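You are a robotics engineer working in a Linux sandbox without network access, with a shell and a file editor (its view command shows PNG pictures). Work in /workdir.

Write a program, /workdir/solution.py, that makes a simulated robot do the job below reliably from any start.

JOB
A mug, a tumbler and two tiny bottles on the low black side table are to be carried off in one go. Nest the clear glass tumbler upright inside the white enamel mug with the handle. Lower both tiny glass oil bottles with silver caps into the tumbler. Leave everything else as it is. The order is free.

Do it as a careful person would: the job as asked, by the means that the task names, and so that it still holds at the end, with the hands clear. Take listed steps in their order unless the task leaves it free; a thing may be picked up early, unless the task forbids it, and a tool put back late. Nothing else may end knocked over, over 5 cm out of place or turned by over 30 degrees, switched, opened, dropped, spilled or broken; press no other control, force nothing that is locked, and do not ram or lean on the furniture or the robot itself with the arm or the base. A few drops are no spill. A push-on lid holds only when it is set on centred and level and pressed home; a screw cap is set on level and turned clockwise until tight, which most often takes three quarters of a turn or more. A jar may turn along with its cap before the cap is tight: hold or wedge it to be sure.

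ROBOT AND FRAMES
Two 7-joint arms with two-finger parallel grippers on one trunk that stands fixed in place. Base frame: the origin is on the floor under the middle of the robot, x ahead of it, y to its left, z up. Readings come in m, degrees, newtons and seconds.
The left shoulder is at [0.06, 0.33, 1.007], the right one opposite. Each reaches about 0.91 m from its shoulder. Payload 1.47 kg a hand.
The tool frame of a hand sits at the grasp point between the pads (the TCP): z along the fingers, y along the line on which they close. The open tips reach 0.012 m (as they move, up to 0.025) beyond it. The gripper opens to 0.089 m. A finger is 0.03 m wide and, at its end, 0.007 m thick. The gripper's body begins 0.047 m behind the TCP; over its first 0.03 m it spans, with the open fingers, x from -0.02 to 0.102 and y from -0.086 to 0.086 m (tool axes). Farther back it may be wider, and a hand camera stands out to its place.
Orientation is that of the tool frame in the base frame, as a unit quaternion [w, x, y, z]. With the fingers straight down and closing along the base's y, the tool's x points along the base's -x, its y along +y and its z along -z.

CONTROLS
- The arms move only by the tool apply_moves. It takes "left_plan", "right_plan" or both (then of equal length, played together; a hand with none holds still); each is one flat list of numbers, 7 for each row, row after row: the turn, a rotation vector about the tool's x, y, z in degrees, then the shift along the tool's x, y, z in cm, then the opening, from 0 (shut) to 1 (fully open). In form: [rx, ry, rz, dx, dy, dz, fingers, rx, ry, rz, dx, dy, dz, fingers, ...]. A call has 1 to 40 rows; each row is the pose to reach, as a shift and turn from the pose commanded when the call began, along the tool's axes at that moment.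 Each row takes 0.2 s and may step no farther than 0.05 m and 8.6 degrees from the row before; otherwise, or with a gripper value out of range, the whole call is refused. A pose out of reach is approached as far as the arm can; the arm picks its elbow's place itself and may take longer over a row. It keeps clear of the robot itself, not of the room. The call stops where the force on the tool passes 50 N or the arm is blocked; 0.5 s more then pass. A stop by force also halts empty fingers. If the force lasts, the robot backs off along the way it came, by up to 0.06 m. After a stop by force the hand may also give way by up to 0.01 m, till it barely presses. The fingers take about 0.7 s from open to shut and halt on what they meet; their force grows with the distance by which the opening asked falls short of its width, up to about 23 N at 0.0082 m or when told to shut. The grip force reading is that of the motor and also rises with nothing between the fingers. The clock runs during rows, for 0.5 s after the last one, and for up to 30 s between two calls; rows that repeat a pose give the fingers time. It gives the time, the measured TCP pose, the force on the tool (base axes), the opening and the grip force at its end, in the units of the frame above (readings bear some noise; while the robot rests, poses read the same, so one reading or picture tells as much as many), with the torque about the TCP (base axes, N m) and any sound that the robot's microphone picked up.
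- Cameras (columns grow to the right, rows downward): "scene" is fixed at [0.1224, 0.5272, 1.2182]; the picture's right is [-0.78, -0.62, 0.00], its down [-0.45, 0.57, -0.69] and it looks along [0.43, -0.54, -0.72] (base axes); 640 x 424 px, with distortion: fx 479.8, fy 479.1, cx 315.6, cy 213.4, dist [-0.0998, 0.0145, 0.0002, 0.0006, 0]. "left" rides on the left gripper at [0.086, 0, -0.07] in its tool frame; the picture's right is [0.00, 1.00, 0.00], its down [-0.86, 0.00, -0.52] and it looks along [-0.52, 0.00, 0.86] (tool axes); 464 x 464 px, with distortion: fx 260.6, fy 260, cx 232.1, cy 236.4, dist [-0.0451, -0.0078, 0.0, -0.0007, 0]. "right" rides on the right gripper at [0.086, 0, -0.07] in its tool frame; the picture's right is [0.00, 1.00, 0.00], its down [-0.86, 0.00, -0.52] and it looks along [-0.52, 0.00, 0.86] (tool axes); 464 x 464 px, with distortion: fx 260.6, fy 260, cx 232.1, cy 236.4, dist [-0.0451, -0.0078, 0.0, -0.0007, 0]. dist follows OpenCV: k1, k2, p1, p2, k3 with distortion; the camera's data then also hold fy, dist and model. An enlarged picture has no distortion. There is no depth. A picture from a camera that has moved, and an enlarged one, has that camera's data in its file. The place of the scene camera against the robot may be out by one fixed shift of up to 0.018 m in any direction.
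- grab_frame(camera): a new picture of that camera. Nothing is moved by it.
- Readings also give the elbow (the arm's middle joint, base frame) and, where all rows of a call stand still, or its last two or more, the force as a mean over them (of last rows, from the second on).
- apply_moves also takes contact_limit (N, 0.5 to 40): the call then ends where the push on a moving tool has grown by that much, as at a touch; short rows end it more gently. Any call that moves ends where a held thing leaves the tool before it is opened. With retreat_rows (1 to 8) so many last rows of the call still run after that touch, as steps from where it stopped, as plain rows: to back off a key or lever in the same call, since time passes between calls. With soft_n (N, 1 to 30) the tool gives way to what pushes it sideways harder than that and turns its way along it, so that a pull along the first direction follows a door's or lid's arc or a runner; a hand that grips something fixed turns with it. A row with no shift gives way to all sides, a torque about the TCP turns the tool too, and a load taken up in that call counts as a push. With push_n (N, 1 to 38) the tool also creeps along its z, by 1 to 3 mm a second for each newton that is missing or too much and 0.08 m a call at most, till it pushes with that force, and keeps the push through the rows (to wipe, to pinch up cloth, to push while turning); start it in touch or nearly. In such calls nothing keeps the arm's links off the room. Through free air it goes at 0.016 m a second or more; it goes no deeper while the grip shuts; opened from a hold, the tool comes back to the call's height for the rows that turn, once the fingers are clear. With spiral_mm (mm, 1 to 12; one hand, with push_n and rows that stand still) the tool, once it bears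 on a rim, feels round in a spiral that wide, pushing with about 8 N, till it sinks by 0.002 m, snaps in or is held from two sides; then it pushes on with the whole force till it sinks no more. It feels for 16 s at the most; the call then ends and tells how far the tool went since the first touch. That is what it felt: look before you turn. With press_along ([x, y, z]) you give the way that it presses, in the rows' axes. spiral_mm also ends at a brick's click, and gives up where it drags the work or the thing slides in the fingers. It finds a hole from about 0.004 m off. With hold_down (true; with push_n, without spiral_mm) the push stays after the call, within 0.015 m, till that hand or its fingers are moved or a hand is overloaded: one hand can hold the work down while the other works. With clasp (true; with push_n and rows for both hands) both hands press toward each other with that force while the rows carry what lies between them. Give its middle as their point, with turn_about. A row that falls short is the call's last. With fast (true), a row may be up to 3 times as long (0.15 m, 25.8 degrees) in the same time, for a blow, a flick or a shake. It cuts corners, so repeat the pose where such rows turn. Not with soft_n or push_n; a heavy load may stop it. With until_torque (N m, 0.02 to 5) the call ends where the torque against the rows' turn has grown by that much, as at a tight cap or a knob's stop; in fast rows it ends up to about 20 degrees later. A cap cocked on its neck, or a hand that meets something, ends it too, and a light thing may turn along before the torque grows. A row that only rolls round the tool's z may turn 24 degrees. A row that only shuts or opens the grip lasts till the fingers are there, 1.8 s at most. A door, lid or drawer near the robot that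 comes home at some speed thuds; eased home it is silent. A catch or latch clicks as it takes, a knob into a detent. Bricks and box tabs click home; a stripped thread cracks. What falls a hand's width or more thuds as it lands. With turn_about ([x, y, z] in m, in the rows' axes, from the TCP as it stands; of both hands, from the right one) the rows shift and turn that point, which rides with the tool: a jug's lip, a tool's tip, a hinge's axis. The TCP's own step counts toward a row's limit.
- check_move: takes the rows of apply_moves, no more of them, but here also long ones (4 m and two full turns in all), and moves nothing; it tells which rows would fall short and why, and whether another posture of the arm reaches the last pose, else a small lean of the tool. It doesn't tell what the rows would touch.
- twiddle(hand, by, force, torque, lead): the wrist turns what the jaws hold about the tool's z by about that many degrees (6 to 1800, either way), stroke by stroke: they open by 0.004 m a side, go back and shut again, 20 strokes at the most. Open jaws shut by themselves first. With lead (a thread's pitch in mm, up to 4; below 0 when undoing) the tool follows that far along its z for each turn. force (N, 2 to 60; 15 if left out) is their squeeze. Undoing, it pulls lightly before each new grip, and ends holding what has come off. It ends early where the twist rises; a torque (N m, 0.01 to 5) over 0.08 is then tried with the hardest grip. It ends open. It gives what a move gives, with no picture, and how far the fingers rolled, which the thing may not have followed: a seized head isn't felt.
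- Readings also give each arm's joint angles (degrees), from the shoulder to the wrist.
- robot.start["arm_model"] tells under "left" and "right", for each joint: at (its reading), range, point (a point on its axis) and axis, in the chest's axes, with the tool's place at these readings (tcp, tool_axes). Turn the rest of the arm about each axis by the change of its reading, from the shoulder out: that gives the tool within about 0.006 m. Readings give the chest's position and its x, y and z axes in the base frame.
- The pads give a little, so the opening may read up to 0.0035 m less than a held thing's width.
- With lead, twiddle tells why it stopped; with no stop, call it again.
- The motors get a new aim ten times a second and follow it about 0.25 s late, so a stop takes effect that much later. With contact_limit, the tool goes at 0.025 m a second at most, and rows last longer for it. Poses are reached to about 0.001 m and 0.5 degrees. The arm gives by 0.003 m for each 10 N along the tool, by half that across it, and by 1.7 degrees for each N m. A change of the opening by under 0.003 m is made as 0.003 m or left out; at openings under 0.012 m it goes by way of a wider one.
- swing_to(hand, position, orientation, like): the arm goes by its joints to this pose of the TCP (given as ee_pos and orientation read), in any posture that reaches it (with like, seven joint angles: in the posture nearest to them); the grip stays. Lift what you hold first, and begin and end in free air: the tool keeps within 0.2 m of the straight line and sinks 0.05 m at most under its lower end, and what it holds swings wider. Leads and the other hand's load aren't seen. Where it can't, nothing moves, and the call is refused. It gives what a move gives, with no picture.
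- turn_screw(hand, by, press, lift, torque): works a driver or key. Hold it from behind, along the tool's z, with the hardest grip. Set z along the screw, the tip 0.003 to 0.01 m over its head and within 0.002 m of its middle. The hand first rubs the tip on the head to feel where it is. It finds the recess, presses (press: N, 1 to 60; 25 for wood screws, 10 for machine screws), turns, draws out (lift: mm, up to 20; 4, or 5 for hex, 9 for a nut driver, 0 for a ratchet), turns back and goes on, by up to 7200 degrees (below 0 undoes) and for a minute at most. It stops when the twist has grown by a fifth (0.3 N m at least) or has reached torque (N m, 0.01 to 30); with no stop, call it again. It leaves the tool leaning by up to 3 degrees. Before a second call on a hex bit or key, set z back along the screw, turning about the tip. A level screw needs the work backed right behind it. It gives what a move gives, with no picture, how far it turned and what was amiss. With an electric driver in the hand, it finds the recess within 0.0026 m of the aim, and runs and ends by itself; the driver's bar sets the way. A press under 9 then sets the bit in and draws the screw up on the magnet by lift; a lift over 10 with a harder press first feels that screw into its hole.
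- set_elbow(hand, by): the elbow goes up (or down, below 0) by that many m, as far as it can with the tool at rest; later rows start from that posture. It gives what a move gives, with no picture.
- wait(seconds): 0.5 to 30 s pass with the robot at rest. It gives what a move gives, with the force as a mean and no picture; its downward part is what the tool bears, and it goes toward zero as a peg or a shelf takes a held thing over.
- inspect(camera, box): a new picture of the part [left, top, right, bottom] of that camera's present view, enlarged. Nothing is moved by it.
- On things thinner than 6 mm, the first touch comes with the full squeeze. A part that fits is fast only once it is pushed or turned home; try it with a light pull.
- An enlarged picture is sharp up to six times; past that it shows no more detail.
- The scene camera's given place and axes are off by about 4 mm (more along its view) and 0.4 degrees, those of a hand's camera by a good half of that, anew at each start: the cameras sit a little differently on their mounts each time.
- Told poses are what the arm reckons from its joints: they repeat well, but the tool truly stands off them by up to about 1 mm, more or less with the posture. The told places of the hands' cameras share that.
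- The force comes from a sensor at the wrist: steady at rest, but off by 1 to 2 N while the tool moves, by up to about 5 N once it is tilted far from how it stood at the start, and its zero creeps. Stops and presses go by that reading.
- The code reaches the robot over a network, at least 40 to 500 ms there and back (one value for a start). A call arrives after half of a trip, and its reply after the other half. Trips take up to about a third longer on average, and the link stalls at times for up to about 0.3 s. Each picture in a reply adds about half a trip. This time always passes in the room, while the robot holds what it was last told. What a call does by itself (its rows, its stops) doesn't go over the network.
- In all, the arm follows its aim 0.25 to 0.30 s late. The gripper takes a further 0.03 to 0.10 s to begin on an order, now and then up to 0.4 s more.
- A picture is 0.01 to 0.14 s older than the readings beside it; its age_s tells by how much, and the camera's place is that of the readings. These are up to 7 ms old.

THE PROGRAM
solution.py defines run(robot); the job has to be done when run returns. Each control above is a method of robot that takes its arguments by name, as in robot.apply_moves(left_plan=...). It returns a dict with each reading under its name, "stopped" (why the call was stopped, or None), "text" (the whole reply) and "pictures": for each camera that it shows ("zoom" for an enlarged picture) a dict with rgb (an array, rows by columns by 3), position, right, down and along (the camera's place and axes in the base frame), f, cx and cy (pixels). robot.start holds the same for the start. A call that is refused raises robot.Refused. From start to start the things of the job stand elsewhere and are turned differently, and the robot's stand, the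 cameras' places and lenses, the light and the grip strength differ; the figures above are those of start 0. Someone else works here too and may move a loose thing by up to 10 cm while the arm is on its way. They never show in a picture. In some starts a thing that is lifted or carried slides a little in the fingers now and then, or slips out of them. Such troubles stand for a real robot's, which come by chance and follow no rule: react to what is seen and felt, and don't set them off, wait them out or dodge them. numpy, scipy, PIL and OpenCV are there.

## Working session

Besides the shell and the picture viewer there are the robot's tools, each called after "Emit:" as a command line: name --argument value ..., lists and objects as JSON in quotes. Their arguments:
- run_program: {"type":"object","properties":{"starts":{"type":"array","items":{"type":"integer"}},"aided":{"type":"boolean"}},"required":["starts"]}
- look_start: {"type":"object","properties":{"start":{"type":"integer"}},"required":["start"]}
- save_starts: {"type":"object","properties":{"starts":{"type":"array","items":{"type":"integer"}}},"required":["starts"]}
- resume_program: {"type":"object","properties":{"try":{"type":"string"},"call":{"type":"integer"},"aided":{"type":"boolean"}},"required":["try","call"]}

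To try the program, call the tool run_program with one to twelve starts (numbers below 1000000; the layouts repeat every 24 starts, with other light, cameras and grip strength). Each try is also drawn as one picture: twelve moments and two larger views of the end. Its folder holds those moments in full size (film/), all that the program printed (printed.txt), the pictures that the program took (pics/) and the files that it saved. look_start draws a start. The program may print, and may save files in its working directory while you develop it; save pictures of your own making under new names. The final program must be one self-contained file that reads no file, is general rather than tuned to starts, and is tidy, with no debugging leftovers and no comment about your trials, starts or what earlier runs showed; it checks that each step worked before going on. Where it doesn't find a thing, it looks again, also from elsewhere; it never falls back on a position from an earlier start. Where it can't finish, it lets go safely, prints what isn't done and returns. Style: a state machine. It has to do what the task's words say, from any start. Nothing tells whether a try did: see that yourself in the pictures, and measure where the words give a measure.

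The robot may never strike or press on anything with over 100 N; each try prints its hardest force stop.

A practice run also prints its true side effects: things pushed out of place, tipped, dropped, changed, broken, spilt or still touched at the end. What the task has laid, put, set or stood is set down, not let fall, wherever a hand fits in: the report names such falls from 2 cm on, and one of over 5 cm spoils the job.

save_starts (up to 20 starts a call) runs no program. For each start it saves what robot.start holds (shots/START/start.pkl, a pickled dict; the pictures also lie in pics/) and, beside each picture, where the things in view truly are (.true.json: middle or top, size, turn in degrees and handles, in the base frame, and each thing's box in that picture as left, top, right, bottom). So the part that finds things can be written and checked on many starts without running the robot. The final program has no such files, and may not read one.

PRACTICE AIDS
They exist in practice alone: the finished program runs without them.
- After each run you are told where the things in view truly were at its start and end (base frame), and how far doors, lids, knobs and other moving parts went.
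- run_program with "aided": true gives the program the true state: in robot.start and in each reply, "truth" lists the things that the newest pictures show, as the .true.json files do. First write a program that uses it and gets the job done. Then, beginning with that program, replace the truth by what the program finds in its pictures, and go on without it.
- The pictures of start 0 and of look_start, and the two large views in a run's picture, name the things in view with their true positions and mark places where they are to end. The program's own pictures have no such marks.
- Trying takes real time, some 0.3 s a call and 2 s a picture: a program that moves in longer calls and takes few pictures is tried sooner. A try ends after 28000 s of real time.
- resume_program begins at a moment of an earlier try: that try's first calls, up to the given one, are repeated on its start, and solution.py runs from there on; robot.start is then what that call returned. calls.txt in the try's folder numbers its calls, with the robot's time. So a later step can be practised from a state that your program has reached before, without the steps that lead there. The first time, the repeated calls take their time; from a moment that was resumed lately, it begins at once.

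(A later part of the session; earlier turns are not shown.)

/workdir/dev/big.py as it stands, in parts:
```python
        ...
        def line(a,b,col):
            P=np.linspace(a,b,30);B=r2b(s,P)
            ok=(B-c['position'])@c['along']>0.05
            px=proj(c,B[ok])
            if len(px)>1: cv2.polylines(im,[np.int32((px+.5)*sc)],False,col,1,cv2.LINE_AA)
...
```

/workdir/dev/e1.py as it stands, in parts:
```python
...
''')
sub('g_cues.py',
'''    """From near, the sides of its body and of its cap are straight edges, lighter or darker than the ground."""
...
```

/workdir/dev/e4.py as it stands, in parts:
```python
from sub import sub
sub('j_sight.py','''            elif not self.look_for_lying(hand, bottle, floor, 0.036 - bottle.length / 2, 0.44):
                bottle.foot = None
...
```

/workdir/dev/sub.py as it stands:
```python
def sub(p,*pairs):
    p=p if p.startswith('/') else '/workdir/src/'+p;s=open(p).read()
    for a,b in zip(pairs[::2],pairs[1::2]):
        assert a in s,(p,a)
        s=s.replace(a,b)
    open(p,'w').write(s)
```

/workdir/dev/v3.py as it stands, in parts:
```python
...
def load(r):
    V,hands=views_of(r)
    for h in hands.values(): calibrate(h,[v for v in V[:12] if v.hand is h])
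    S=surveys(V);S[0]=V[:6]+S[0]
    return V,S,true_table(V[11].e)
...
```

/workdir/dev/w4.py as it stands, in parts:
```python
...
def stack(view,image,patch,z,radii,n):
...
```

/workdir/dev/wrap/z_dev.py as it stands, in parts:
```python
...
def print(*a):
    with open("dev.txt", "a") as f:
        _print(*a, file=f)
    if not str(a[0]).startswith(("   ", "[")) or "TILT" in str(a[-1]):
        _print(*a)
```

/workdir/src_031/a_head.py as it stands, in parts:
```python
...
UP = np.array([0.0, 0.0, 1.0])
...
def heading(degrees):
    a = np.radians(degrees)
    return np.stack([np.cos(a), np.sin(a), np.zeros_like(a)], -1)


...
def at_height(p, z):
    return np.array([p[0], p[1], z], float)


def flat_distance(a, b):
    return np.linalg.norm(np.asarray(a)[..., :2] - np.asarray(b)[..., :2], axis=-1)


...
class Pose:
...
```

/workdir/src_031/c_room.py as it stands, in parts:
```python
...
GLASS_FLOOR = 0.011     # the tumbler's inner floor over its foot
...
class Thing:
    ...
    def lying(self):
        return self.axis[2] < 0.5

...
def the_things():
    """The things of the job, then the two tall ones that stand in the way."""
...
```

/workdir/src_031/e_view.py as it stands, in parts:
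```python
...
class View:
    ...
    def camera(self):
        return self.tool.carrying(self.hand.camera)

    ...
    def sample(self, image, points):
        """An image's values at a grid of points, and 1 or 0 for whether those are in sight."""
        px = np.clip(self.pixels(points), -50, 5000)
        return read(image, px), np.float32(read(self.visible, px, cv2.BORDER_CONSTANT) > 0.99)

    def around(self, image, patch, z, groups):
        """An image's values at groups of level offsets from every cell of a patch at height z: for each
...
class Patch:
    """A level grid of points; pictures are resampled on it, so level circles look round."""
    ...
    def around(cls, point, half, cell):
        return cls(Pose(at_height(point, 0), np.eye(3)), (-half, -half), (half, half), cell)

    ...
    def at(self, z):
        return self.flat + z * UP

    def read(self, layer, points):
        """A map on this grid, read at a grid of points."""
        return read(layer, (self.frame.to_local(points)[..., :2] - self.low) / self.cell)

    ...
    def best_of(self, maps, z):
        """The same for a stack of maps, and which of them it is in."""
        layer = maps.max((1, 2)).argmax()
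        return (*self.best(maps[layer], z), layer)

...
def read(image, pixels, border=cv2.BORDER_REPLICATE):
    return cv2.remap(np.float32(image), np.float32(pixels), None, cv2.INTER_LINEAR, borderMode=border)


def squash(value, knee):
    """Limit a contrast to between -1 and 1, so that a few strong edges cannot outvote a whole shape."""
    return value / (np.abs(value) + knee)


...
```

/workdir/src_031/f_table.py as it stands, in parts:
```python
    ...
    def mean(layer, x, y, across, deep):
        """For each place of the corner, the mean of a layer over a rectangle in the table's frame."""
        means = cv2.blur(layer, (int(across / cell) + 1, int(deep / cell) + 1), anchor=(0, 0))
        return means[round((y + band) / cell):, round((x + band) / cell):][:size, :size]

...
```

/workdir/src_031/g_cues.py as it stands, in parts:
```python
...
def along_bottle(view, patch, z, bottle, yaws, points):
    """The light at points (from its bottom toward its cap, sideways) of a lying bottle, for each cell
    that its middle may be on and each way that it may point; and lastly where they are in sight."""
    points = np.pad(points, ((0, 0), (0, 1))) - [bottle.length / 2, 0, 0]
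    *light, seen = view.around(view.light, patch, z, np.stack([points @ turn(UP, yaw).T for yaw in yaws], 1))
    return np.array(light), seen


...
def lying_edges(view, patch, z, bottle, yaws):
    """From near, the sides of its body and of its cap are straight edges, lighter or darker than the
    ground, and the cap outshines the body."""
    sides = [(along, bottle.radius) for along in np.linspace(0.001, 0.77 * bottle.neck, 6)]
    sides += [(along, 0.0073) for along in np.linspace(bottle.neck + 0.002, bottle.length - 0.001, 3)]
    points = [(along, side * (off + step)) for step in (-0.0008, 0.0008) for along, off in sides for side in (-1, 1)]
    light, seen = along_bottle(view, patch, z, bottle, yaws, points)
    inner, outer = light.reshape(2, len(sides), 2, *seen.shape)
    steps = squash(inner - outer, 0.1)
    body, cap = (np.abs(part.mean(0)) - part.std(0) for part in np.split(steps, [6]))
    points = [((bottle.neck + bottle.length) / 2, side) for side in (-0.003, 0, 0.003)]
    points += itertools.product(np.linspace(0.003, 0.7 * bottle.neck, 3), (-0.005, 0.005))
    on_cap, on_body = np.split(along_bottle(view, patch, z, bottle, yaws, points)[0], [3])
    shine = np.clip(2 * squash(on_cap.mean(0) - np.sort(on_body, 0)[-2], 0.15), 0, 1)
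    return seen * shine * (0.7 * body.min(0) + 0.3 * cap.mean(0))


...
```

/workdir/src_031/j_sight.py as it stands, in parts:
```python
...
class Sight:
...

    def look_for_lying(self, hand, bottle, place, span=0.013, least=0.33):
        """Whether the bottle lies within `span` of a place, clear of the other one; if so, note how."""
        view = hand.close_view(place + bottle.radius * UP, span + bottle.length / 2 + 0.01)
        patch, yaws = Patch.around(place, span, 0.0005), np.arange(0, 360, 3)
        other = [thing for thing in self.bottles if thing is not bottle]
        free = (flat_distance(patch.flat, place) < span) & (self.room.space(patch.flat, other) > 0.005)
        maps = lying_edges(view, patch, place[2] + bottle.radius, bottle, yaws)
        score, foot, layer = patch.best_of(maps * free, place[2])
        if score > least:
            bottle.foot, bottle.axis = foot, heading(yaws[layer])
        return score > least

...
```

```bash
cd /workdir/dev; cat data2.py; cat > v24.py <<'E'
from v3 import *
import pickle, json, os
from PIL import Image
things={t.name:t for t in the_things()}
def grid(v,c,z,half):
    P=Patch.around(c,half,0.0004)
    return np.clip(np.dstack([v.sample(v.rgb[...,k],P.at(z))[0] for k in range(3)]),0,255).astype(np.uint8)
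def job(r):
    if not os.path.exists(r+'/log.pkl'): return []
    try: V,S,T=load(r)
    except Exception as e: print(r,e); return []
    out=[];seen=set()
    for i,v in enumerate(V):
        e=v.e;n=e['thing'];kn=e['known']
        if n and 'bottle' in n and e['kind'] in('approach','stand','search'):
            c=e['expected'];ly=n in kn and 45<kn[n][1]<135 and flat_distance(kn[n][0],c)<0.02
            key=(n,ly,e['kind'])
            if not ly and key in seen and e['kind']!='search': continue
            seen.add(key)
            out.append(dict(run=r[-12:],kind=e['kind'],v=v,c=at_height(c,0.45),name=n,true=kn.get(n) if ly else None))
        if e['kind']=='check' and all(V[i-k].e['kind']=='check' for k in (1,2)) and V[i-3].e['kind']!='check':
            tum=kn['tumbler'][0]
            for n in('tall bottle','short bottle'):
                if n not in kn: continue
                ins=flat_distance(kn[n][0],tum)<0.04
                if ins and kn[n][1]<45: continue
                other=kn.get('tall bottle' if n[0]=='s' else 'short bottle')
                key=(n,ins,other is not None and flat_distance(other[0],tum)<0.04)
                if key in seen: continue
                seen.add(key)
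                out.append(dict(run=r[-12:],kind='into',v=v,c=tum+GLASS_FLOOR*UP,name=n,true=kn[n] if ins else None,other=other))
    for o in out:
        v=o['v'];o['v']=dict(rgb=v.rgb.astype(np.uint8),focal=v.focal,centre=v.centre,dist=v.dist,visible=v.visible>0,cam=(v.camera.p,v.camera.R))
    return out
if __name__=='__main__':
    with Pool(4) as p: D=sum(p.map(job,sorted(glob.glob('/workdir/runs/01[689]*')+glob.glob('/workdir/runs/02[0-3]*'))),[])
    for n,c in ((425,None),(456,None),(486,None),(519,None),(522,None)):
        j=json.load(open(f'/workdir/runs/032_start269/pics/{n}_zoom.json'));rgb=np.array(Image.open(f'/workdir/runs/032_start269/pics/{n}_zoom.png').convert('RGB'))
        R=Rotation.from_matrix(np.stack([j[a] for a in('right','down','along')],1)).as_matrix();p=np.array(j['position'])
        d=R@np.array([(232-j['cx'])/j['f'],(232-j['cy'])/j['f'],1]);c=p+d*(0.462-p[2])/d[2]
        D.append(dict(run=f'269_{n}',kind='search',name='short bottle',c=at_height(c,0.45),true=(c,90,None),v=dict(rgb=rgb,focal=np.array([j['f']]*2),centre=np.array([j['cx'],j['cy']]),dist=np.zeros(5),visible=np.ones(rgb.shape[:2],bool),cam=(p,R))))
    pickle.dump(D,open('/tmp/lying.pkl','wb'))
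    import collections
    print(collections.Counter((d['kind'],d['name'],d['true'] is not None) for d in D))
E
timeout 560 python3 v24.py
```

```text
import glob,pickle,numpy as np,cv2,time,sys
from lib import *
load_src(globals(),'j')
RUNS=sorted(glob.glob('/workdir/runs/01[45]_start*'))
class H:
    def __init__(s,name): s.name=name;s.load=None
def views_of(r):
    hands={n:H(n) for n in('left','right')};V=[]
    for e in pickle.load(open(r+'/log.pkl','rb')):
        v=View.__new__(View);h=hands[e['hand']]
        v.rgb=e['rgb'].astype(np.float32);v.tool=Pose(*e['tool']);v.focal=e['focal'];v.centre=e['centre'];v.dist=e['dist']
        if not hasattr(h,'camera'): h.camera=Pose(v.tool.to_local(e['told'][0]),v.tool.R.T@e['told'][1])
        v.hand=h;v.light=np.log(v.rgb.mean(2)+12.0);v.visible=e['visible'].astype(np.float32);v.e=e;V.append(v)
    return V,hands
def calibrated(r):
    V,hands=views_of(r)
    for h in hands.values(): calibrate(h,[v for v in V[:10] if v.hand is h])
    return V,hands
def true_table(e):
    R=turn(UP,-45);return Pose(at_height(e['known']['mug'][0],0)-R@[0.085,0.258,0],R)
Counter({('search', 'tall bottle', True): 52, ('approach', 'tall bottle', False): 41, ('approach', 'short bottle', False): 40, ('stand', 'short bottle', False): 36, ('into', 'short bottle', False): 32, ('stand', 'tall bottle', False): 30, ('into', 'tall bottle', False): 24, ('search', 'short bottle', True): 19, ('approach', 'tall bottle', True): 13, ('approach', 'short bottle', True): 8, ('stand', 'tall bottle', True): 5, ('into', 'tall bottle', True): 4, ('into', 'short bottle', True): 4, ('stand', 'short bottle', True): 3, ('search', 'tall bottle', False): 3, ('search', 'short bottle', False): 1})
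```

```bash
cd /workdir/dev; cat > v25.py <<'E'
from v3 import *
import pickle
things={t.name:t for t in the_things()}
yaws=np.arange(0,360,3)
class V2(View):
    def __init__(s,d):
        s.rgb=d['rgb'].astype(np.float32);s.focal=d['focal'];s.centre=d['centre'];s.dist=d['dist'];s.visible=d['visible'].astype(np.float32);s.light=np.log(s.rgb.mean(2)+12);s.cam=Pose(*d['cam'])
    @property
    def camera(s): return s.cam
def parts(view, patch, z, bottle):
    sides = [(along, bottle.radius) for along in np.linspace(0.001, 0.77 * bottle.neck, 6)]
    sides += [(along, 0.0073) for along in np.linspace(bottle.neck + 0.002, bottle.length - 0.001, 3)]
    points = [(along, side * (off + step)) for step in (-0.003,-0.0008, 0.0008) for along, off in sides for side in (-1, 1)]
    light, seen = along_bottle(view, patch, z, bottle, yaws, points)
    deep, inner, outer = light.reshape(3, len(sides), 2, *seen.shape)
    steps = squash(inner - outer, 0.1)
    body, cap = (np.abs(part.mean(0)) - part.std(0) for part in np.split(steps, [6]))
    d=squash(deep-outer,0.1)[:6];dbody=np.abs(d.mean(0))-d.std(0)
    points = [((bottle.neck + bottle.length) / 2, side) for side in (-0.003, 0, 0.003)]
    points += itertools.product(np.linspace(0.003, 0.7 * bottle.neck, 3), (-0.005, 0.005))
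    on_cap, on_body = np.split(along_bottle(view, patch, z, bottle, yaws, points)[0], [3])
    shine = np.clip(2 * squash(on_cap.mean(0) - np.sort(on_body, 0)[-2], 0.15), 0, 1)
    k=seen*shine
    mix=(body+dbody)/2
    return dict(A=k*(0.7*body.min(0)+0.3*cap.mean(0)),
      B=k*(0.5*body.min(0)+0.2*body.max(0)+0.3*cap.mean(0)),
      C=k*(0.7*mix.min(0)+0.3*cap.mean(0)),
      D=k*(0.35*body.sum(0)+0.3*cap.mean(0)),
      E=k*(0.5*mix.min(0)+0.2*mix.max(0)+0.3*cap.mean(0)))
def job(d):
    v=V2(d['v']);b=things[d['name']];c=d['c']
    span=0.036-b.length/2 if d['kind']=='into' else 0.013
    p=Patch.around(c,span,0.0005);free=flat_distance(p.flat,c)<span
    if d.get('other') is not None and d['other'][1]<45: free=free&(flat_distance(p.flat,d['other'][0])>0.017)
    out={}
    for k,m in parts(v,p,c[2]+b.radius,b).items():
        s,f,l=p.best_of(m*free,c[2]);out[k]=(s,f,yaws[l])
    return out
if __name__=='__main__':
    D=pickle.load(open('/tmp/lying.pkl','rb'))
    with Pool(4) as p: R=p.map(job,D)
    pickle.dump(R,open('/tmp/lyingR.pkl','wb'))
    for k in R[0]:
        print('==',k)
        for into in (False,True):
            pos=sorted(r[k][0] for d,r in zip(D,R) if (d['kind']=='into')==into and d['true'] is not None)
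            neg=sorted(((round(r[k][0],2),d['kind'][:3]) for d,r in zip(D,R) if (d['kind']=='into')==into and d['true'] is None),reverse=True)
            print(' into' if into else ' table','pos',np.round(pos[:16],2),'med',np.median(pos).round(2),'neg',neg[:8])
        print('  269',[(round(r[k][0],2),int(r[k][2])) for r in R[-5:]])
        err=[1000*flat_distance(r[k][1],d['true'][0]) for d,r in zip(D,R) if d['true'] is not None and d['true'][2] is not None and d['kind']!='into']
        print('  err',np.percentile(err,[50,90,100]).round(1))
        print('  searchneg',[round(r[k][0],2) for d,r in zip(D,R) if d['true'] is None and d['kind']=='search'])
E
timeout 570 python3 v25.py
```

```text
== A
 table pos [0.28 0.34 0.35 0.36 0.37 0.37 0.37 0.38 0.39 0.39 0.4  0.41 0.41 0.42
 0.42 0.42] med 0.51 neg [(0.42, 'sta'), (0.4, 'app'), (0.4, 'app'), (0.39, 'sta'), (0.38, 'app'), (0.38, 'app'), (0.37, 'sta'), (0.37, 'sta')]
 into pos [0.27 0.54 0.54 0.55 0.57 0.59 0.63 0.7 ] med 0.56 neg [(0.29, 'int'), (0.28, 'int'), (0.28, 'int'), (0.27, 'int'), (0.27, 'int'), (0.27, 'int'), (0.25, 'int'), (0.24, 'int')]
  269 [(0.28, 12), (0.44, 15), (0.35, 15), (0.34, 15), (0.44, 15)]
  err [ 4.8  6.8 18.6]
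  searchneg [0.23, 0.21, 0.19, 0.12]
== B
 table pos [0.38 0.39 0.41 0.41 0.42 0.43 0.44 0.44 0.44 0.45 0.45 0.46 0.46 0.46
 0.46 0.47] med 0.56 neg [(0.42, 'sta'), (0.42, 'app'), (0.41, 'app'), (0.4, 'app'), (0.4, 'app'), (0.39, 'sta'), (0.39, 'app'), (0.38, 'sta')]
 into pos [0.27 0.54 0.58 0.58 0.59 0.61 0.65 0.7 ] med 0.59 neg [(0.3, 'int'), (0.29, 'int'), (0.29, 'int'), (0.28, 'int'), (0.28, 'int'), (0.27, 'int'), (0.27, 'int'), (0.27, 'int')]
  269 [(0.39, 15), (0.44, 15), (0.41, 9), (0.42, 15), (0.46, 15)]
  err [ 5.   6.7 18.2]
  searchneg [0.33, 0.28, 0.2, 0.2]
== C
 table pos [0.35 0.36 0.37 0.37 0.38 0.38 0.39 0.39 0.4  0.4  0.4  0.4  0.4  0.4
 0.4  0.41] med 0.51 neg [(0.47, 'app'), (0.46, 'sta'), (0.45, 'app'), (0.43, 'app'), (0.42, 'sta'), (0.42, 'app'), (0.39, 'sta'), (0.39, 'app')]
 into pos [0.28 0.58 0.59 0.63 0.66 0.66 0.7  0.74] med 0.65 neg [(0.31, 'int'), (0.3, 'int'), (0.29, 'int'), (0.28, 'int'), (0.26, 'int'), (0.26, 'int'), (0.26, 'int'), (0.25, 'int')]
  269 [(0.49, 12), (0.61, 15), (0.55, 15), (0.5, 12), (0.52, 15)]
  err [5.  6.8 9.5]
  searchneg [0.23, 0.17, 0.16, 0.1]
== D
 table pos [0.43 0.46 0.48 0.48 0.48 0.49 0.49 0.49 0.49 0.49 0.49 0.49 0.49 0.49
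 0.49 0.5 ] med 0.61 neg [(0.44, 'app'), (0.43, 'app'), (0.42, 'sta'), (0.42, 'app'), (0.41, 'app'), (0.4, 'sta'), (0.4, 'sea'), (0.4, 'app')]
 into pos [0.28 0.54 0.6  0.6  0.62 0.66 0.68 0.7 ] med 0.61 neg [(0.35, 'int'), (0.35, 'int'), (0.33, 'int'), (0.33, 'int'), (0.32, 'int'), (0.31, 'int'), (0.31, 'int'), (0.31, 'int')]
  269 [(0.49, 15), (0.48, 6), (0.49, 9), (0.49, 12), (0.46, 15)]
  err [ 5.1  6.7 10.5]
  searchneg [0.4, 0.38, 0.2, 0.32]
== E
 table pos [0.42 0.42 0.42 0.42 0.43 0.43 0.43 0.44 0.44 0.45 0.45 0.45 0.45 0.45
 0.45 0.46] med 0.54 neg [(0.47, 'app'), (0.46, 'sta'), (0.46, 'app'), (0.44, 'app'), (0.43, 'app'), (0.42, 'sta'), (0.41, 'app'), (0.41, 'app')]
 into pos [0.29 0.6  0.61 0.66 0.66 0.7  0.72 0.74] med 0.66 neg [(0.32, 'int'), (0.31, 'int'), (0.3, 'int'), (0.3, 'int'), (0.29, 'int'), (0.29, 'int'), (0.27, 'int'), (0.26, 'int')]
  269 [(0.55, 12), (0.61, 15), (0.56, 15), (0.54, 12), (0.54, 15)]
  err [5.1 7.1 9.5]
  searchneg [0.33, 0.24, 0.18, 0.21]
```

```bash
cd /workdir/dev; cat > e.py <<'E'
from sub import sub
sub('g_cues.py',
'''    """From near, the sides of its body and of its cap are straight edges, lighter or darker than the
    ground, and the cap outshines the body."""''',
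'''    """From near, the sides of its body and of its cap are straight edges, and the cap outshines the body.
    Just inside an edge, or a little deeper, the bottle is lighter or darker than the ground."""''',
'''    points = [(along, side * (off + step)) for step in (-0.0008, 0.0008) for along, off in sides for side in (-1, 1)]
    light, seen = along_bottle(view, patch, z, bottle, yaws, points)
    inner, outer = light.reshape(2, len(sides), 2, *seen.shape)
    steps = squash(inner - outer, 0.1)
    body, cap = (np.abs(part.mean(0)) - part.std(0) for part in np.split(steps, [6]))
''',
'''    points = [(along, side * (off - depth))
              for depth in (-0.0008, 0.0008, 0.003) for along, off in sides for side in (-1, 1)]
    light, seen = along_bottle(view, patch, z, bottle, yaws, points)
    outer, *inner = light.reshape(3, len(sides), 2, *seen.shape)
    steps = squash(inner - outer, 0.1)
    body, cap = ((np.abs(part.mean(1)) - part.std(1)).mean(0) for part in np.split(steps, [6], 1))
''')
E
PYTHONPATH=. python3 e.py; python3 - <<'E'
s=open('v25.py').read()
a=s.index("    return dict(A=");b=s.index("def job")
s=s[:a]+"    return dict(A=k*(0.7*body.min(0)+0.3*cap.mean(0)),G=lying_edges(view,patch,z,bottle,yaws))\n"+s[b:]
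s+='''
    for d,r in sorted(zip(D,R),key=lambda x:x[1]['G'][0]):
        if d['true'] is not None and r['G'][0]<0.45: print(d['run'],d['kind'],d['name'],round(r['A'][0],2),round(r['G'][0],2),r['A'][2],r['G'][2],round(1000*flat_distance(r['A'][1],r['G'][1]),1),d['true'][2])
    dy=[abs((r['A'][2]-r['G'][2]+180)%360-180) for d,r in zip(D,R) if d['true'] is not None];print(np.percentile(dy,[50,90,97,100]))
    dp=[1000*flat_distance(r['A'][1],r['G'][1]) for d,r in zip(D,R) if d['true'] is not None];print(np.percentile(dp,[50,90,97,100]))
'''
open('v26.py','w').write(s)
E
timeout 570 python3 v26.py
```

```text
== A
 table pos [0.28 0.34 0.35 0.36 0.37 0.37 0.37 0.38 0.39 0.39 0.4  0.41 0.41 0.42
 0.42 0.42] med 0.51 neg [(0.42, 'sta'), (0.4, 'app'), (0.4, 'app'), (0.39, 'sta'), (0.38, 'app'), (0.38, 'app'), (0.37, 'sta'), (0.37, 'sta')]
 into pos [0.27 0.54 0.54 0.55 0.57 0.59 0.63 0.7 ] med 0.56 neg [(0.29, 'int'), (0.28, 'int'), (0.28, 'int'), (0.27, 'int'), (0.27, 'int'), (0.27, 'int'), (0.25, 'int'), (0.24, 'int')]
  269 [(0.28, 12), (0.44, 15), (0.35, 15), (0.34, 15), (0.44, 15)]
  err [ 4.8  6.8 18.6]
  searchneg [0.23, 0.21, 0.19, 0.12]
== G
 table pos [0.39 0.41 0.41 0.42 0.42 0.42 0.42 0.43 0.43 0.43 0.43 0.44 0.44 0.44
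 0.45 0.45] med 0.53 neg [(0.48, 'app'), (0.46, 'sta'), (0.45, 'app'), (0.44, 'app'), (0.43, 'app'), (0.42, 'sta'), (0.4, 'app'), (0.39, 'sta')]
 into pos [0.28 0.59 0.6  0.66 0.67 0.68 0.72 0.74] med 0.66 neg [(0.31, 'int'), (0.3, 'int'), (0.3, 'int'), (0.28, 'int'), (0.28, 'int'), (0.27, 'int'), (0.26, 'int'), (0.26, 'int')]
  269 [(0.54, 12), (0.62, 15), (0.58, 15), (0.54, 12), (0.58, 15)]
  err [ 5.3  6.8 10.6]
  searchneg [0.24, 0.24, 0.13, 0.1]
021_start145 into tall bottle 0.27 0.28 75 75 0.0 29.0
020_start132 search tall bottle 0.42 0.39 33 36 2.5 -55.0
020_start132 search tall bottle 0.47 0.41 36 36 2.5 -55.0
020_start137 search tall bottle 0.49 0.41 72 72 4.1 160.0
020_start132 search tall bottle 0.46 0.42 36 36 1.8 -55.0
020_start132 search tall bottle 0.48 0.42 33 36 2.5 -55.0
020_start132 search tall bottle 0.45 0.42 33 36 2.8 -55.0
020_start137 search tall bottle 0.43 0.42 72 69 2.1 160.0
020_start132 search tall bottle 0.46 0.43 36 33 1.5 -55.0
020_start132 search tall bottle 0.46 0.43 36 36 1.8 -55.0
020_start132 search tall bottle 0.53 0.43 36 33 1.1 -55.0
020_start132 search tall bottle 0.46 0.43 33 33 1.8 -55.0
020_start137 search tall bottle 0.47 0.44 72 69 1.6 160.0
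020_start135 search tall bottle 0.58 0.44 36 33 2.2 -55.0
020_start135 search tall bottle 0.6 0.44 36 36 2.1 -55.0
020_start135 search tall bottle 0.59 0.45 36 36 1.8 -55.0
020_start132 search tall bottle 0.48 0.45 36 36 2.0 -55.0
[  0.     6.    73.62 177.  ]
[ 1.26612378  2.54950976  4.01441921 14.57737974]
```

```bash
cd /workdir/dev; cat > v27.py <<'E'
from v26 import *
D=pickle.load(open('/tmp/lying.pkl','rb'));R=pickle.load(open('/tmp/lyingR.pkl','rb'))
tiles=[]
for d,r in zip(D,R):
    if d['true'] is None: continue
    if abs((r['A'][2]-r['G'][2]+180)%360-180)>=6 or flat_distance(r['A'][1],r['G'][1])>0.0027:
        v=V2(d['v']);c=d['c'];b=things[d['name']]
        P=Patch.around(c,0.045,0.0004)
        im=np.clip(1.4*np.dstack([v.sample(v.rgb[...,k],P.at(c[2]+0.012))[0] for k in range(3)]),0,255).astype(np.uint8).copy()
        for k,col in(('A',(255,0,0)),('G',(0,255,0))):
            s,f,y=r[k];a=(f-c)[:2]/0.0004+112;u=heading(y)[:2];n=heading(y+90)[:2]*0.012/0.0004;h=u*b.length/2/0.0004
            cv2.arrowedLine(im,tuple((a-h).astype(int).tolist()),tuple((a+h).astype(int).tolist()),col,1)
            for sg in(1,-1): cv2.line(im,tuple((a-h+sg*n).astype(int).tolist()),tuple((a+sg*n).astype(int).tolist()),col,1)
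        im[:18]=0;cv2.putText(im,f"{d['run'][:3]} {d['run'][-3:]} {d['kind'][:4]} {r['A'][0]:.2f} {r['G'][0]:.2f}",(3,14),0,0.45,(255,255,0),1);tiles.append(im)
tiles+=[tiles[0]*0]*(-len(tiles)%6)
cv2.imwrite('t.png',np.vstack([np.hstack(tiles[i:i+6]) for i in range(0,len(tiles),6)])[...,::-1])
E
python3 v27.py
```

```text
(no output)
```

View /workdir/dev/t.png

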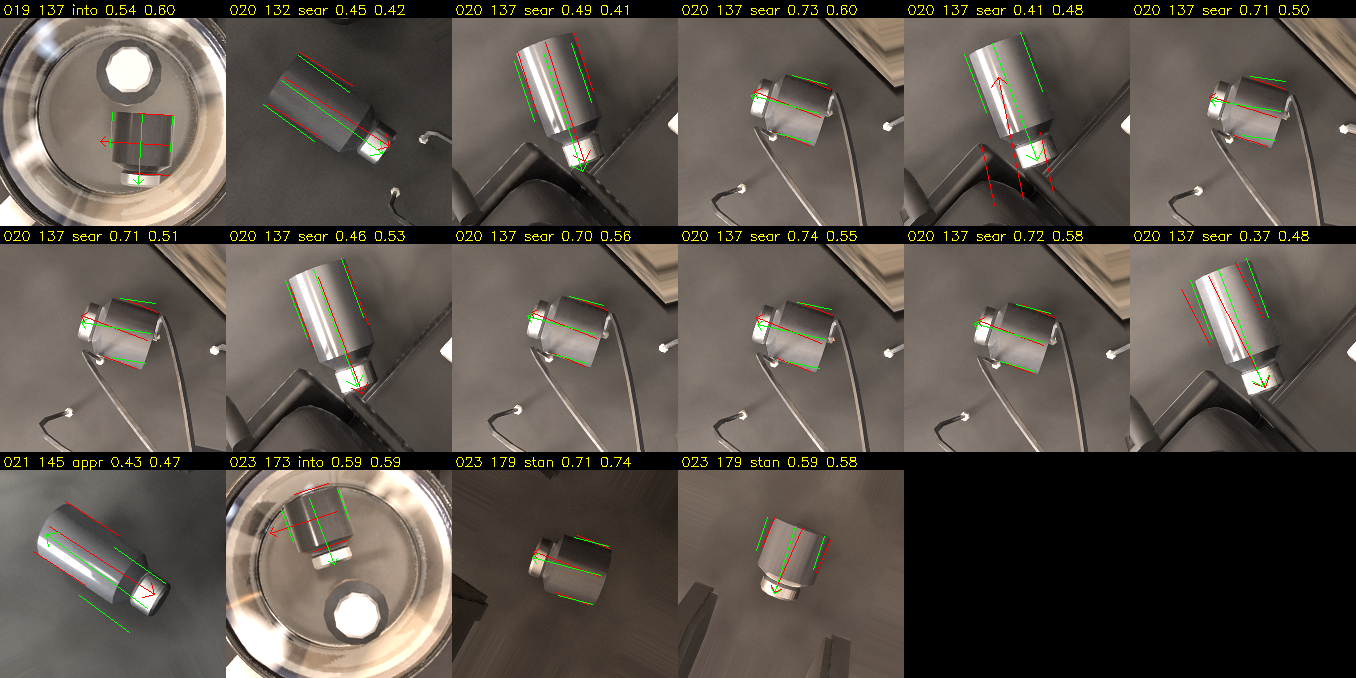

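```bash
cd /workdir/dev; cat > v28.py <<'E'
from v25 import *
def parts(view, patch, z, bottle):
    sides = [(along, bottle.radius) for along in np.linspace(0.001, 0.77 * bottle.neck, 6)]
    sides += [(along, 0.0073) for along in np.linspace(bottle.neck + 0.002, bottle.length - 0.001, 3)]
    depths=(-0.0008,0.0008,0.002,0.003)
    points = [(along, side * (off - depth)) for depth in depths for along, off in sides for side in (-1, 1)]
    light, seen = along_bottle(view, patch, z, bottle, yaws, points)
    outer, *inner = light.reshape(len(depths), len(sides), 2, *seen.shape)
    steps = squash(inner - outer, 0.1)
    body, cap = ((np.abs(part.mean(1)) - part.std(1)) for part in np.split(steps, [6], 1))
    points = [((bottle.neck + bottle.length) / 2, side) for side in (-0.003, 0, 0.003)]
    points += itertools.product(np.linspace(0.003, 0.7 * bottle.neck, 3), (-0.005, 0.005))
    on_cap, on_body = np.split(along_bottle(view, patch, z, bottle, yaws, points)[0], [3])
    shine = np.clip(2 * squash(on_cap.mean(0) - np.sort(on_body, 0)[-2], 0.15), 0, 1)
    shine2 = np.clip(2 * squash(on_cap.min(0) - np.sort(on_body, 0)[-2], 0.15), 0, 1)
    pts=[(a,s) for a in(0.0015,-0.0035) for s in(-0.006,-0.002,0.002,0.006)]
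    l,_=along_bottle(view,patch,z,bottle,yaws,pts);st=squash(l[:4]-l[4:],0.1);bottom=np.abs(st.mean(0))-st.std(0)
    k=seen*shine
    def w(ws,a): return np.tensordot(np.array(ws)/sum(ws),a,1)
    def f(ws,wb=0.0,wm=0.0): return k*((0.7-wb-wm)*w(ws,body).min(0)+wm*w(ws,body).max(0)+wb*bottom+0.3*w(ws,cap).mean(0))
    return dict(A=f([1,0,0]),G=f([1,0,1]),H=f([2,0,1]),I=f([1,1,0]),J=f([2,0,1],0.15),K=f([1,0,1],0.15),L=f([1,1,0],0.15),M=f([1,0,0],0.2),N=f([2,0,1],0.15,0.1),
       O=k*(0.7*np.maximum(body[0],0.6*body[2]).min(0)+0.3*cap[0].mean(0)),P=k*(0.55*np.maximum(body[0],0.6*body[2]).min(0)+0.3*cap[0].mean(0)+0.15*bottom))
import v25
v25.parts=parts
if __name__=='__main__':
    D=pickle.load(open('/tmp/lying.pkl','rb'))
    with Pool(4) as p: R=p.map(v25.job,D)
    pickle.dump(R,open('/tmp/lyingR.pkl','wb'))
    for k in R[0]:
        P=[(d,r[k]) for d,r in zip(D,R) if d['true'] is not None and d['kind']!='into']
        pos=sorted(r[0] for d,r in P)
        lat=[];ye=[];ax=[]
        for d,(s,f,y) in P:
            if d['true'][2] is None: continue
            e=d['true'][0]-f;lat.append(abs(1000*e@heading(y+90)));ye.append(abs((y-d['true'][2]-90+90)%180-90));ax.append(1000*e@heading(y)+(5 if d['name'][0]=='t' else 3))
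        ip=sorted(r[k][0] for d,r in zip(D,R) if d['kind']=='into' and d['true'] is not None)
        print(k,'pos',np.round(pos[:3],2),'269',min(round(r[k][0],2) for r in R[-5:]),'sneg',max(round(r[k][0],2) for d,r in zip(D,R) if d['true'] is None and d['kind']=='search'),
          'stand',max(round(r[k][0],2) for d,r in zip(D,R) if d['true'] is None and d['kind'] in('approach','stand')),
          'into',round(ip[1],2),max(round(r[k][0],2) for d,r in zip(D,R) if d['true'] is None and d['kind']=='into'),
          'lat',np.percentile(lat,[50,90,100]).round(1),'ax',np.percentile(np.abs(ax),[50,90,100]).round(1),'yaw',np.percentile(ye,[50,90,100]).round(0))
E
timeout 575 python3 v28.py
```

```text
A pos [0.28 0.34 0.35] 269 0.28 sneg 0.23 stand 0.42 into 0.54 0.29 lat [0.7 1.7 3.9] ax [ 0.9  2.5 23.2] yaw [1. 3. 8.]
G pos [0.39 0.41 0.41] 269 0.54 sneg 0.24 stand 0.48 into 0.59 0.31 lat [1.1 2.3 4.7] ax [1.  2.8 7.8] yaw [1. 3. 9.]
H pos [0.33 0.34 0.35] 269 0.44 sneg 0.23 stand 0.45 into 0.55 0.3 lat [1.  2.4 7. ] ax [ 1.   3.  17.9] yaw [ 1.  3. 11.]
I pos [0.39 0.39 0.41] 269 0.5 sneg 0.26 stand 0.44 into 0.58 0.3 lat [0.7 2.2 4.7] ax [ 0.9  2.8 24.8] yaw [1. 3. 8.]
J pos [0.39 0.39 0.39] 269 0.44 sneg 0.21 stand 0.53 into 0.54 0.35 lat [1.2 3.4 4.7] ax [ 0.8  2.6 14.6] yaw [2. 3. 6.]
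K pos [0.41 0.41 0.41] 269 0.48 sneg 0.22 stand 0.55 into 0.58 0.37 lat [1.2 2.6 4.7] ax [ 0.8  2.8 12.2] yaw [2. 3. 8.]
L pos [0.39 0.39 0.4 ] 269 0.46 sneg 0.22 stand 0.5 into 0.57 0.36 lat [0.9 2.8 3.9] ax [1.  2.5 5.5] yaw [2. 3. 7.]
M pos [0.37 0.39 0.39] 269 0.41 sneg 0.26 stand 0.51 into 0.45 0.4 lat [1.3 3.6 5.2] ax [ 0.8  4.7 24.8] yaw [ 2.  7. 28.]
N pos [0.39 0.41 0.41] 269 0.45 sneg 0.24 stand 0.53 into 0.57 0.36 lat [1.2 3.4 6.1] ax [ 0.8  2.8 14.6] yaw [2. 3. 8.]
O pos [0.43 0.43 0.44] 269 0.46 sneg 0.28 stand 0.43 into 0.54 0.31 lat [0.7 1.7 4.6] ax [0.8 2.3 8. ] yaw [1. 3. 8.]
P pos [0.38 0.44 0.44] 269 0.51 sneg 0.27 stand 0.51 into 0.51 0.37 lat [0.8 2.1 4.8] ax [ 0.9  3.3 14.5] yaw [ 2.  3. 25.]
```

```bash
cd /workdir/dev; cat > e.py <<'E'
from sub import sub
sub('g_cues.py',
'''    """From near, the sides of its body and of its cap are straight edges, and the cap outshines the body.
    Just inside an edge, or a little deeper, the bottle is lighter or darker than the ground."""''',
'''    """From near, the sides of its body and of its cap are straight edges, and the cap outshines the body.
    A side in the shade may only stand out from the ground a little deeper in."""''',
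'''    body, cap = ((np.abs(part.mean(1)) - part.std(1)).mean(0) for part in np.split(steps, [6], 1))
''',
'''    (body, deeper), (cap, _) = (np.abs(part.mean(1)) - part.std(1) for part in np.split(steps, [6], 1))
''',
'''(0.7 * body.min(0) + 0.3 * cap.mean(0))''','''(0.7 * np.maximum(body, 0.6 * deeper).min(0) + 0.3 * cap.mean(0))''')
sub('j_sight.py','span=0.013, least=0.33','span=0.013, least=0.35')
E
PYTHONPATH=. python3 e.py; timeout 500 python3 v26.py | sed -n 8,14p; cat ../src/b_arm.py; sed -n 50,160p ../src/c_room.py
```

```text
== G
 table pos [0.43 0.43 0.44 0.45 0.46 0.46 0.47 0.47 0.48 0.48 0.48 0.49 0.49 0.49
 0.49 0.49] med 0.55 neg [(0.43, 'app'), (0.42, 'sta'), (0.42, 'app'), (0.41, 'sta'), (0.41, 'app'), (0.4, 'app'), (0.4, 'app'), (0.39, 'sta')]
 into pos [0.27 0.54 0.54 0.55 0.57 0.59 0.63 0.7 ] med 0.56 neg [(0.31, 'int'), (0.3, 'int'), (0.28, 'int'), (0.28, 'int'), (0.28, 'int'), (0.27, 'int'), (0.27, 'int'), (0.27, 'int')]
  269 [(0.55, 15), (0.56, 15), (0.54, 15), (0.55, 12), (0.46, 15)]
  err [5.1 6.8 9.1]
  searchneg [0.28, 0.21, 0.19, 0.14]
# ---------------------------------------------------------------- the arms' shape and motion

# Edges (from, to) of an open finger's outline as its camera sees it; y counts from the pad's face.
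FINGER_EDGES = np.array([[(0.0124, 0.0109, -0.0213), (0.0124, 0.0109, -0.0083)],
                         [(0.0124, 0.0062, 0.0137), (0.0124, 0.0025, 0.0137)],
                         [(0.0092, 0.0, 0.0104), (-0.0108, 0.0, 0.0104)],
                         [(-0.0140, 0.0, 0.0064), (-0.0140, 0.0, -0.0216)]])


def tip_reach(opening):
    """How far the finger tips stand beyond the TCP at this opening."""
    return np.sqrt(0.055 ** 2 - (opening / 2 - 0.009) ** 2) - 0.030


def hand_spheres(opening):
    """Spheres (x, y, z, radius in the tool frame) that cover the gripper and its camera."""
    tip, half = tip_reach(opening), opening / 2
    swing = np.arcsin((half - 0.009) / 0.055) + np.radians(33)
    spheres = []
    for side in (-1, 1):
        for x in (-0.0105, 0.0, 0.0105):
            spheres += [(x, side * (half + 0.003 + back / 20), tip - back, 0.004 + back / 25)
                        for back in (0.004, 0.013, 0.023, 0.033)]
        spheres += [(x, side * (half + 0.011), tip - 0.046, 0.010) for x in (-0.008, 0.008)]
        spheres += [(0, side * (half + 0.026), tip - 0.061, 0.012),
                    (0, side * (0.035 + 0.044 * np.sin(swing)), -0.091 + 0.044 * np.cos(swing), 0.012)]
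        spheres += [(0, side * 0.030, -0.068, 0.027), (0, side * 0.022, -0.100, 0.035),
                    (0, side * 0.012, -0.132, 0.040)]
    spheres += [(0, 0, -0.068, 0.027), (-0.040, 0, -0.105, 0.028), (0, -0.044, -0.165, 0.015),
                (0.088, 0, -0.076, 0.022), (0.066, 0, -0.094, 0.012), (0.048, 0, -0.108, 0.012),
                (0, 0, -0.170, 0.041), (0, 0, -0.205, 0.045), (0, 0, -0.245, 0.052)]
    return np.array(spheres)


class Arm:
    """Kinematics of one arm for batches of joint angles (radians), in the base frame."""

    def __init__(self, model, chest):
        self.zero = np.radians(model["at"])
        self.low, self.high = np.radians(model["range"]).T
        self.low[5] += np.radians(15.5)     # the robot moves the elbow rather than bend the wrist farther
        self.points = chest.to_base(model["point"])
        self.axes = unit(np.array(model["axis"]) @ chest.R.T)
        self.tcp = chest.to_base(model["tcp"])
        self.tool = Rotation.from_matrix(chest.R @ np.array(model["tool_axes"]).T).as_matrix()
        self.cross = [np.cross(np.eye(3), axis) for axis in self.axes]
        self.shoulder = self.points[1]
        upper, elbow, wrist = self.points[2:5]
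        fore = self.axes[4] * ((elbow - wrist) @ self.axes[4])
        links = [(1, self.shoulder + (upper - self.shoulder) * k, 0.080) for k in (0.0, 0.3, 0.6)]
        links += [(3, elbow + self.axes[3] * k, 0.085) for k in (-0.035, 0.035)]
        links += [(3, wrist + fore * k, 0.062) for k in (0.9, 0.7, 0.55)]
        links += [(4, wrist + fore * k, 0.070) for k in (0.38, 0.2)]
        links += [(4, wrist + self.axes[5] * k, 0.056) for k in (-0.035, 0.0, 0.035)]
        self.link_index = [link[0] for link in links]
        self.link_centres = np.array([link[1] for link in links])
        self.link_radii = np.array([link[2] for link in links])

    def frames(self, q):
        """Rotation and shift of each link against the arm's reference posture."""
        R = np.broadcast_to(np.eye(3), (len(q), 3, 3))
        t = np.zeros((len(q), 3))
        out = []
        for j, K in enumerate(self.cross):
            a = (q[:, j] - self.zero[j])[:, None, None]
            joint = np.eye(3) + np.sin(a) * K + (1 - np.cos(a)) * (K @ K)
            turned = R @ joint
            t = t + R @ self.points[j] - turned @ self.points[j]
            R = turned
            out.append((R, t))
        return out

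    def forward(self, q):
        R, t = self.frames(q)[-1]
        return R @ self.tcp + t, R @ self.tool

    def pose(self, q):
        p, R = self.forward(q[None])
        return Pose(p[0], R[0])

    def solve(self, p, R, q, held=None):
        """Joint angles for the tool poses p, R, and whether each pose is reached. As on the robot,
        the joints turn as little as they can from q; the joint `held` does not turn at all."""
        q, margin = np.array(q, float), np.radians(4)
        reached, todo = np.zeros(len(q), bool), np.arange(len(q))
        for _ in range(24):
            frames = self.frames(q[todo])
            tcp = frames[-1][0] @ self.tcp + frames[-1][1]
            spin = Rotation.from_matrix(R[todo] @ (frames[-1][0] @ self.tool).transpose(0, 2, 1)).as_rotvec()
            error = np.concatenate([p[todo] - tcp, 0.25 * spin], 1)
            size = np.linalg.norm(error, axis=1)
            axes = np.stack([F @ self.axes[j] * (j != held) for j, (F, _) in enumerate(frames)], 1)
            points = np.stack([F @ self.points[j] + t for j, (F, t) in enumerate(frames)], 1)
            J = np.concatenate([np.cross(axes, tcp[:, None] - points), 0.25 * axes], 2)
            damping = (1e-5 + 0.02 * size)[:, None, None] * np.eye(6)
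            step = (J @ np.linalg.solve(J.transpose(0, 2, 1) @ J + damping, error[..., None]))[..., 0]
            step /= np.maximum(1, np.abs(step).max(1, keepdims=True) / 0.4)
            q[todo] = np.clip(q[todo] + step, self.low + margin, self.high - margin)
            reached[todo] = size < 5e-4
            todo = todo[size >= 5e-4]
            if not len(todo):
                break
        return q, reached & (self.stretch(q) < MOST_STRETCH)

    def stretch(self, q):
        """Distance from the shoulder to the wrist; it is largest with a straight elbow."""
        R, t = self.frames(q)[4]
        return np.linalg.norm(R @ self.points[4] + t - self.shoulder, axis=1)

    def spheres(self, q, on_tool):
        """Centres (n, m, 3) and radii (m) of the links' spheres followed by those on the tool."""
        frames = self.frames(q)
        links = [frames[j][0] @ c + frames[j][1] for j, c in zip(self.link_index, self.link_centres)]
        R, t = frames[-1]
        tool = (self.tcp + on_tool[:, :3] @ self.tool.T) @ R.transpose(0, 2, 1) + t[:, None]
        return (np.concatenate([np.stack(links, 1), tool], 1),
                np.concatenate([self.link_radii, on_tool[:, 3]]))


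    """A bottle that has slipped may lie on its side; its foot is then the point under its middle."""
    radius = 0.012

    def __init__(self, name, length, neck, body_grip, cap_grip):
        self.name, self.length = name, length
        self.neck = neck                # the height at which the cap begins
        self.body_grip = body_grip      # the height at which slanted fingers take its body
        self.cap_grip = cap_grip        # the height of the finger tips when they take its cap from above

    @property
    def cover(self):
        if self.lying:
            return ((self.radius + 0.002, 2 * self.radius),)
        return (self.radius, self.neck), (0.008, self.length)

    @property
    def mark(self):
        return (self.length / 2, self.radius) if self.lying else (0.0065, self.length)

    def across(self, points):
        """The cover of a lying bottle is drawn out along its axis."""
        along = np.clip((points - self.foot) @ self.axis, 0.007 - self.length / 2, self.length / 2 - 0.007)
        return flat_distance(points, self.foot + along[..., None] * self.axis)

    def sphere_centres(self):
        along = np.linspace(-1, 1, 3) * (self.length / 2 - HELD_SPHERE)
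        return self.foot + self.height / 2 * UP + along[:, None] * self.axis


def the_things():
    """The things of the job, then the two tall ones that stand in the way."""
    return (Thing("mug", ((0.046, 0.081), (0.078, 0.066)), (0.0435, 0.079)),
            Thing("tumbler", ((0.041, 0.092),), (0.0387, 0.092)),
            Bottle("tall bottle", 0.050, 0.040, 0.030, 0.039),
            Bottle("short bottle", 0.028, 0.022, 0.020, 0.022),
            Thing("tube", ((0.026, 0.06), (0.030, 0.11), (0.033, 0.145), (0.036, 0.183)), (0.023, 0.03)),
            Thing("massager", ((0.048, 0.11), (0.035, 0.135), (0.018, 0.16), (0.012, 0.275)), (0.009, 0.258)))


# Boxes (low corner, high corner) that the arms keep out of, in the table's frame.
FURNITURE = np.array([
    [0.0, 0.0, 0.0, *TABLE_SIZE, TABLE_TOP - 0.012],   # the table, less the room that fingers need
    [0.562, -0.062, 0.0, 1.2, 0.5, 0.737],             # the rack to its right
    [0.588, -0.040, 0.0, 1.2, 0.5, 0.785],             # the mixer on the rack, in three steps
    [0.588, 0.058, 0.0, 1.2, 0.5, 0.835],
    [0.588, 0.178, 0.0, 1.2, 0.5, 0.925],
    [0.27, 0.275, 0.0, 0.51, 0.5, 0.56],               # the telephone, in two steps
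    [0.27, 0.335, 0.0, 0.51, 0.5, 0.69],
    [0.09, 0.335, 0.0, 0.28, 0.5, 0.52],               # the case beside it
    [-0.206, 0.238, 0.0, -0.166, 0.278, 2.0],          # the pole of the floor lamp
    [-2.0, 0.495, 0.0, 2.0, 1.0, 3.0],                 # the wall
])
# The same for the robot's own platform and the feet of its arms, in the base frame.
TRUNK = np.array([[-0.16, -0.48, 0.0, 0.16, 0.48, 0.74],
                  [-0.005, 0.265, 0.0, 0.125, 0.395, 0.88],
                  [-0.005, -0.395, 0.0, 0.125, -0.265, 0.88]])


def outside(*excess):
    """The signed distance to a shape from how far a point exceeds it along each of its axes."""
    return np.sqrt(sum(np.maximum(e, 0) ** 2 for e in excess)) + np.minimum(np.maximum.reduce(excess), 0)


def from_boxes(points, boxes):
    x, y, z = np.moveaxis(points, -1, 0).astype(np.float32, order="C")
    nearest = np.inf
    for box in boxes.tolist():
        excess = [np.maximum(box[k] - c, c - box[k + 3]) for k, c in enumerate((x, y, z))]
        nearest = np.minimum(nearest, outside(*excess))
    return nearest


class Room:
    """Distances to the furniture, which goes with the table, and to the loose things."""

    def __init__(self, table, things):
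        self.table, self.things = table, things

    def distance(self, points, ignore=()):
        """A large thing that has not been seen may stand anywhere on the table."""
        unseen = [[0, 0, 0, *TABLE_SIZE, TABLE_TOP + thing.height] for thing in self.things
                  if thing.foot is None and not isinstance(thing, Bottle)]
        nearest = np.minimum(from_boxes(self.table.to_local(points), np.vstack([FURNITURE, *unseen])),
                             from_boxes(points, TRUNK))
        for thing in self.things:
            if thing.foot is not None and thing not in ignore:
                across = thing.across(points)
                for radius, height in thing.cover:
                    nearest = np.minimum(nearest, outside(across - radius, points[..., 2] - thing.foot[2] - height))
        return nearest

    def space(self, points, things):
        """How far places on the table are from the fixed things on and beside it and from these loose ones."""
        loose = [thing.across(points) - thing.cover[0][0] for thing in things if thing.foot is not None]
        return np.minimum.reduce([from_boxes(self.table.to_local(points), FURNITURE[1:]), *loose])

    def from_edge(self, points):
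        """How far points lie inside the outline of the table."""
        local = self.table.to_local(points)[..., :2]
        return np.minimum(local, TABLE_SIZE - local).min(-1)

    def on_table(self, x, y):
        return self.table.to_base([x, y, TABLE_TOP])
```

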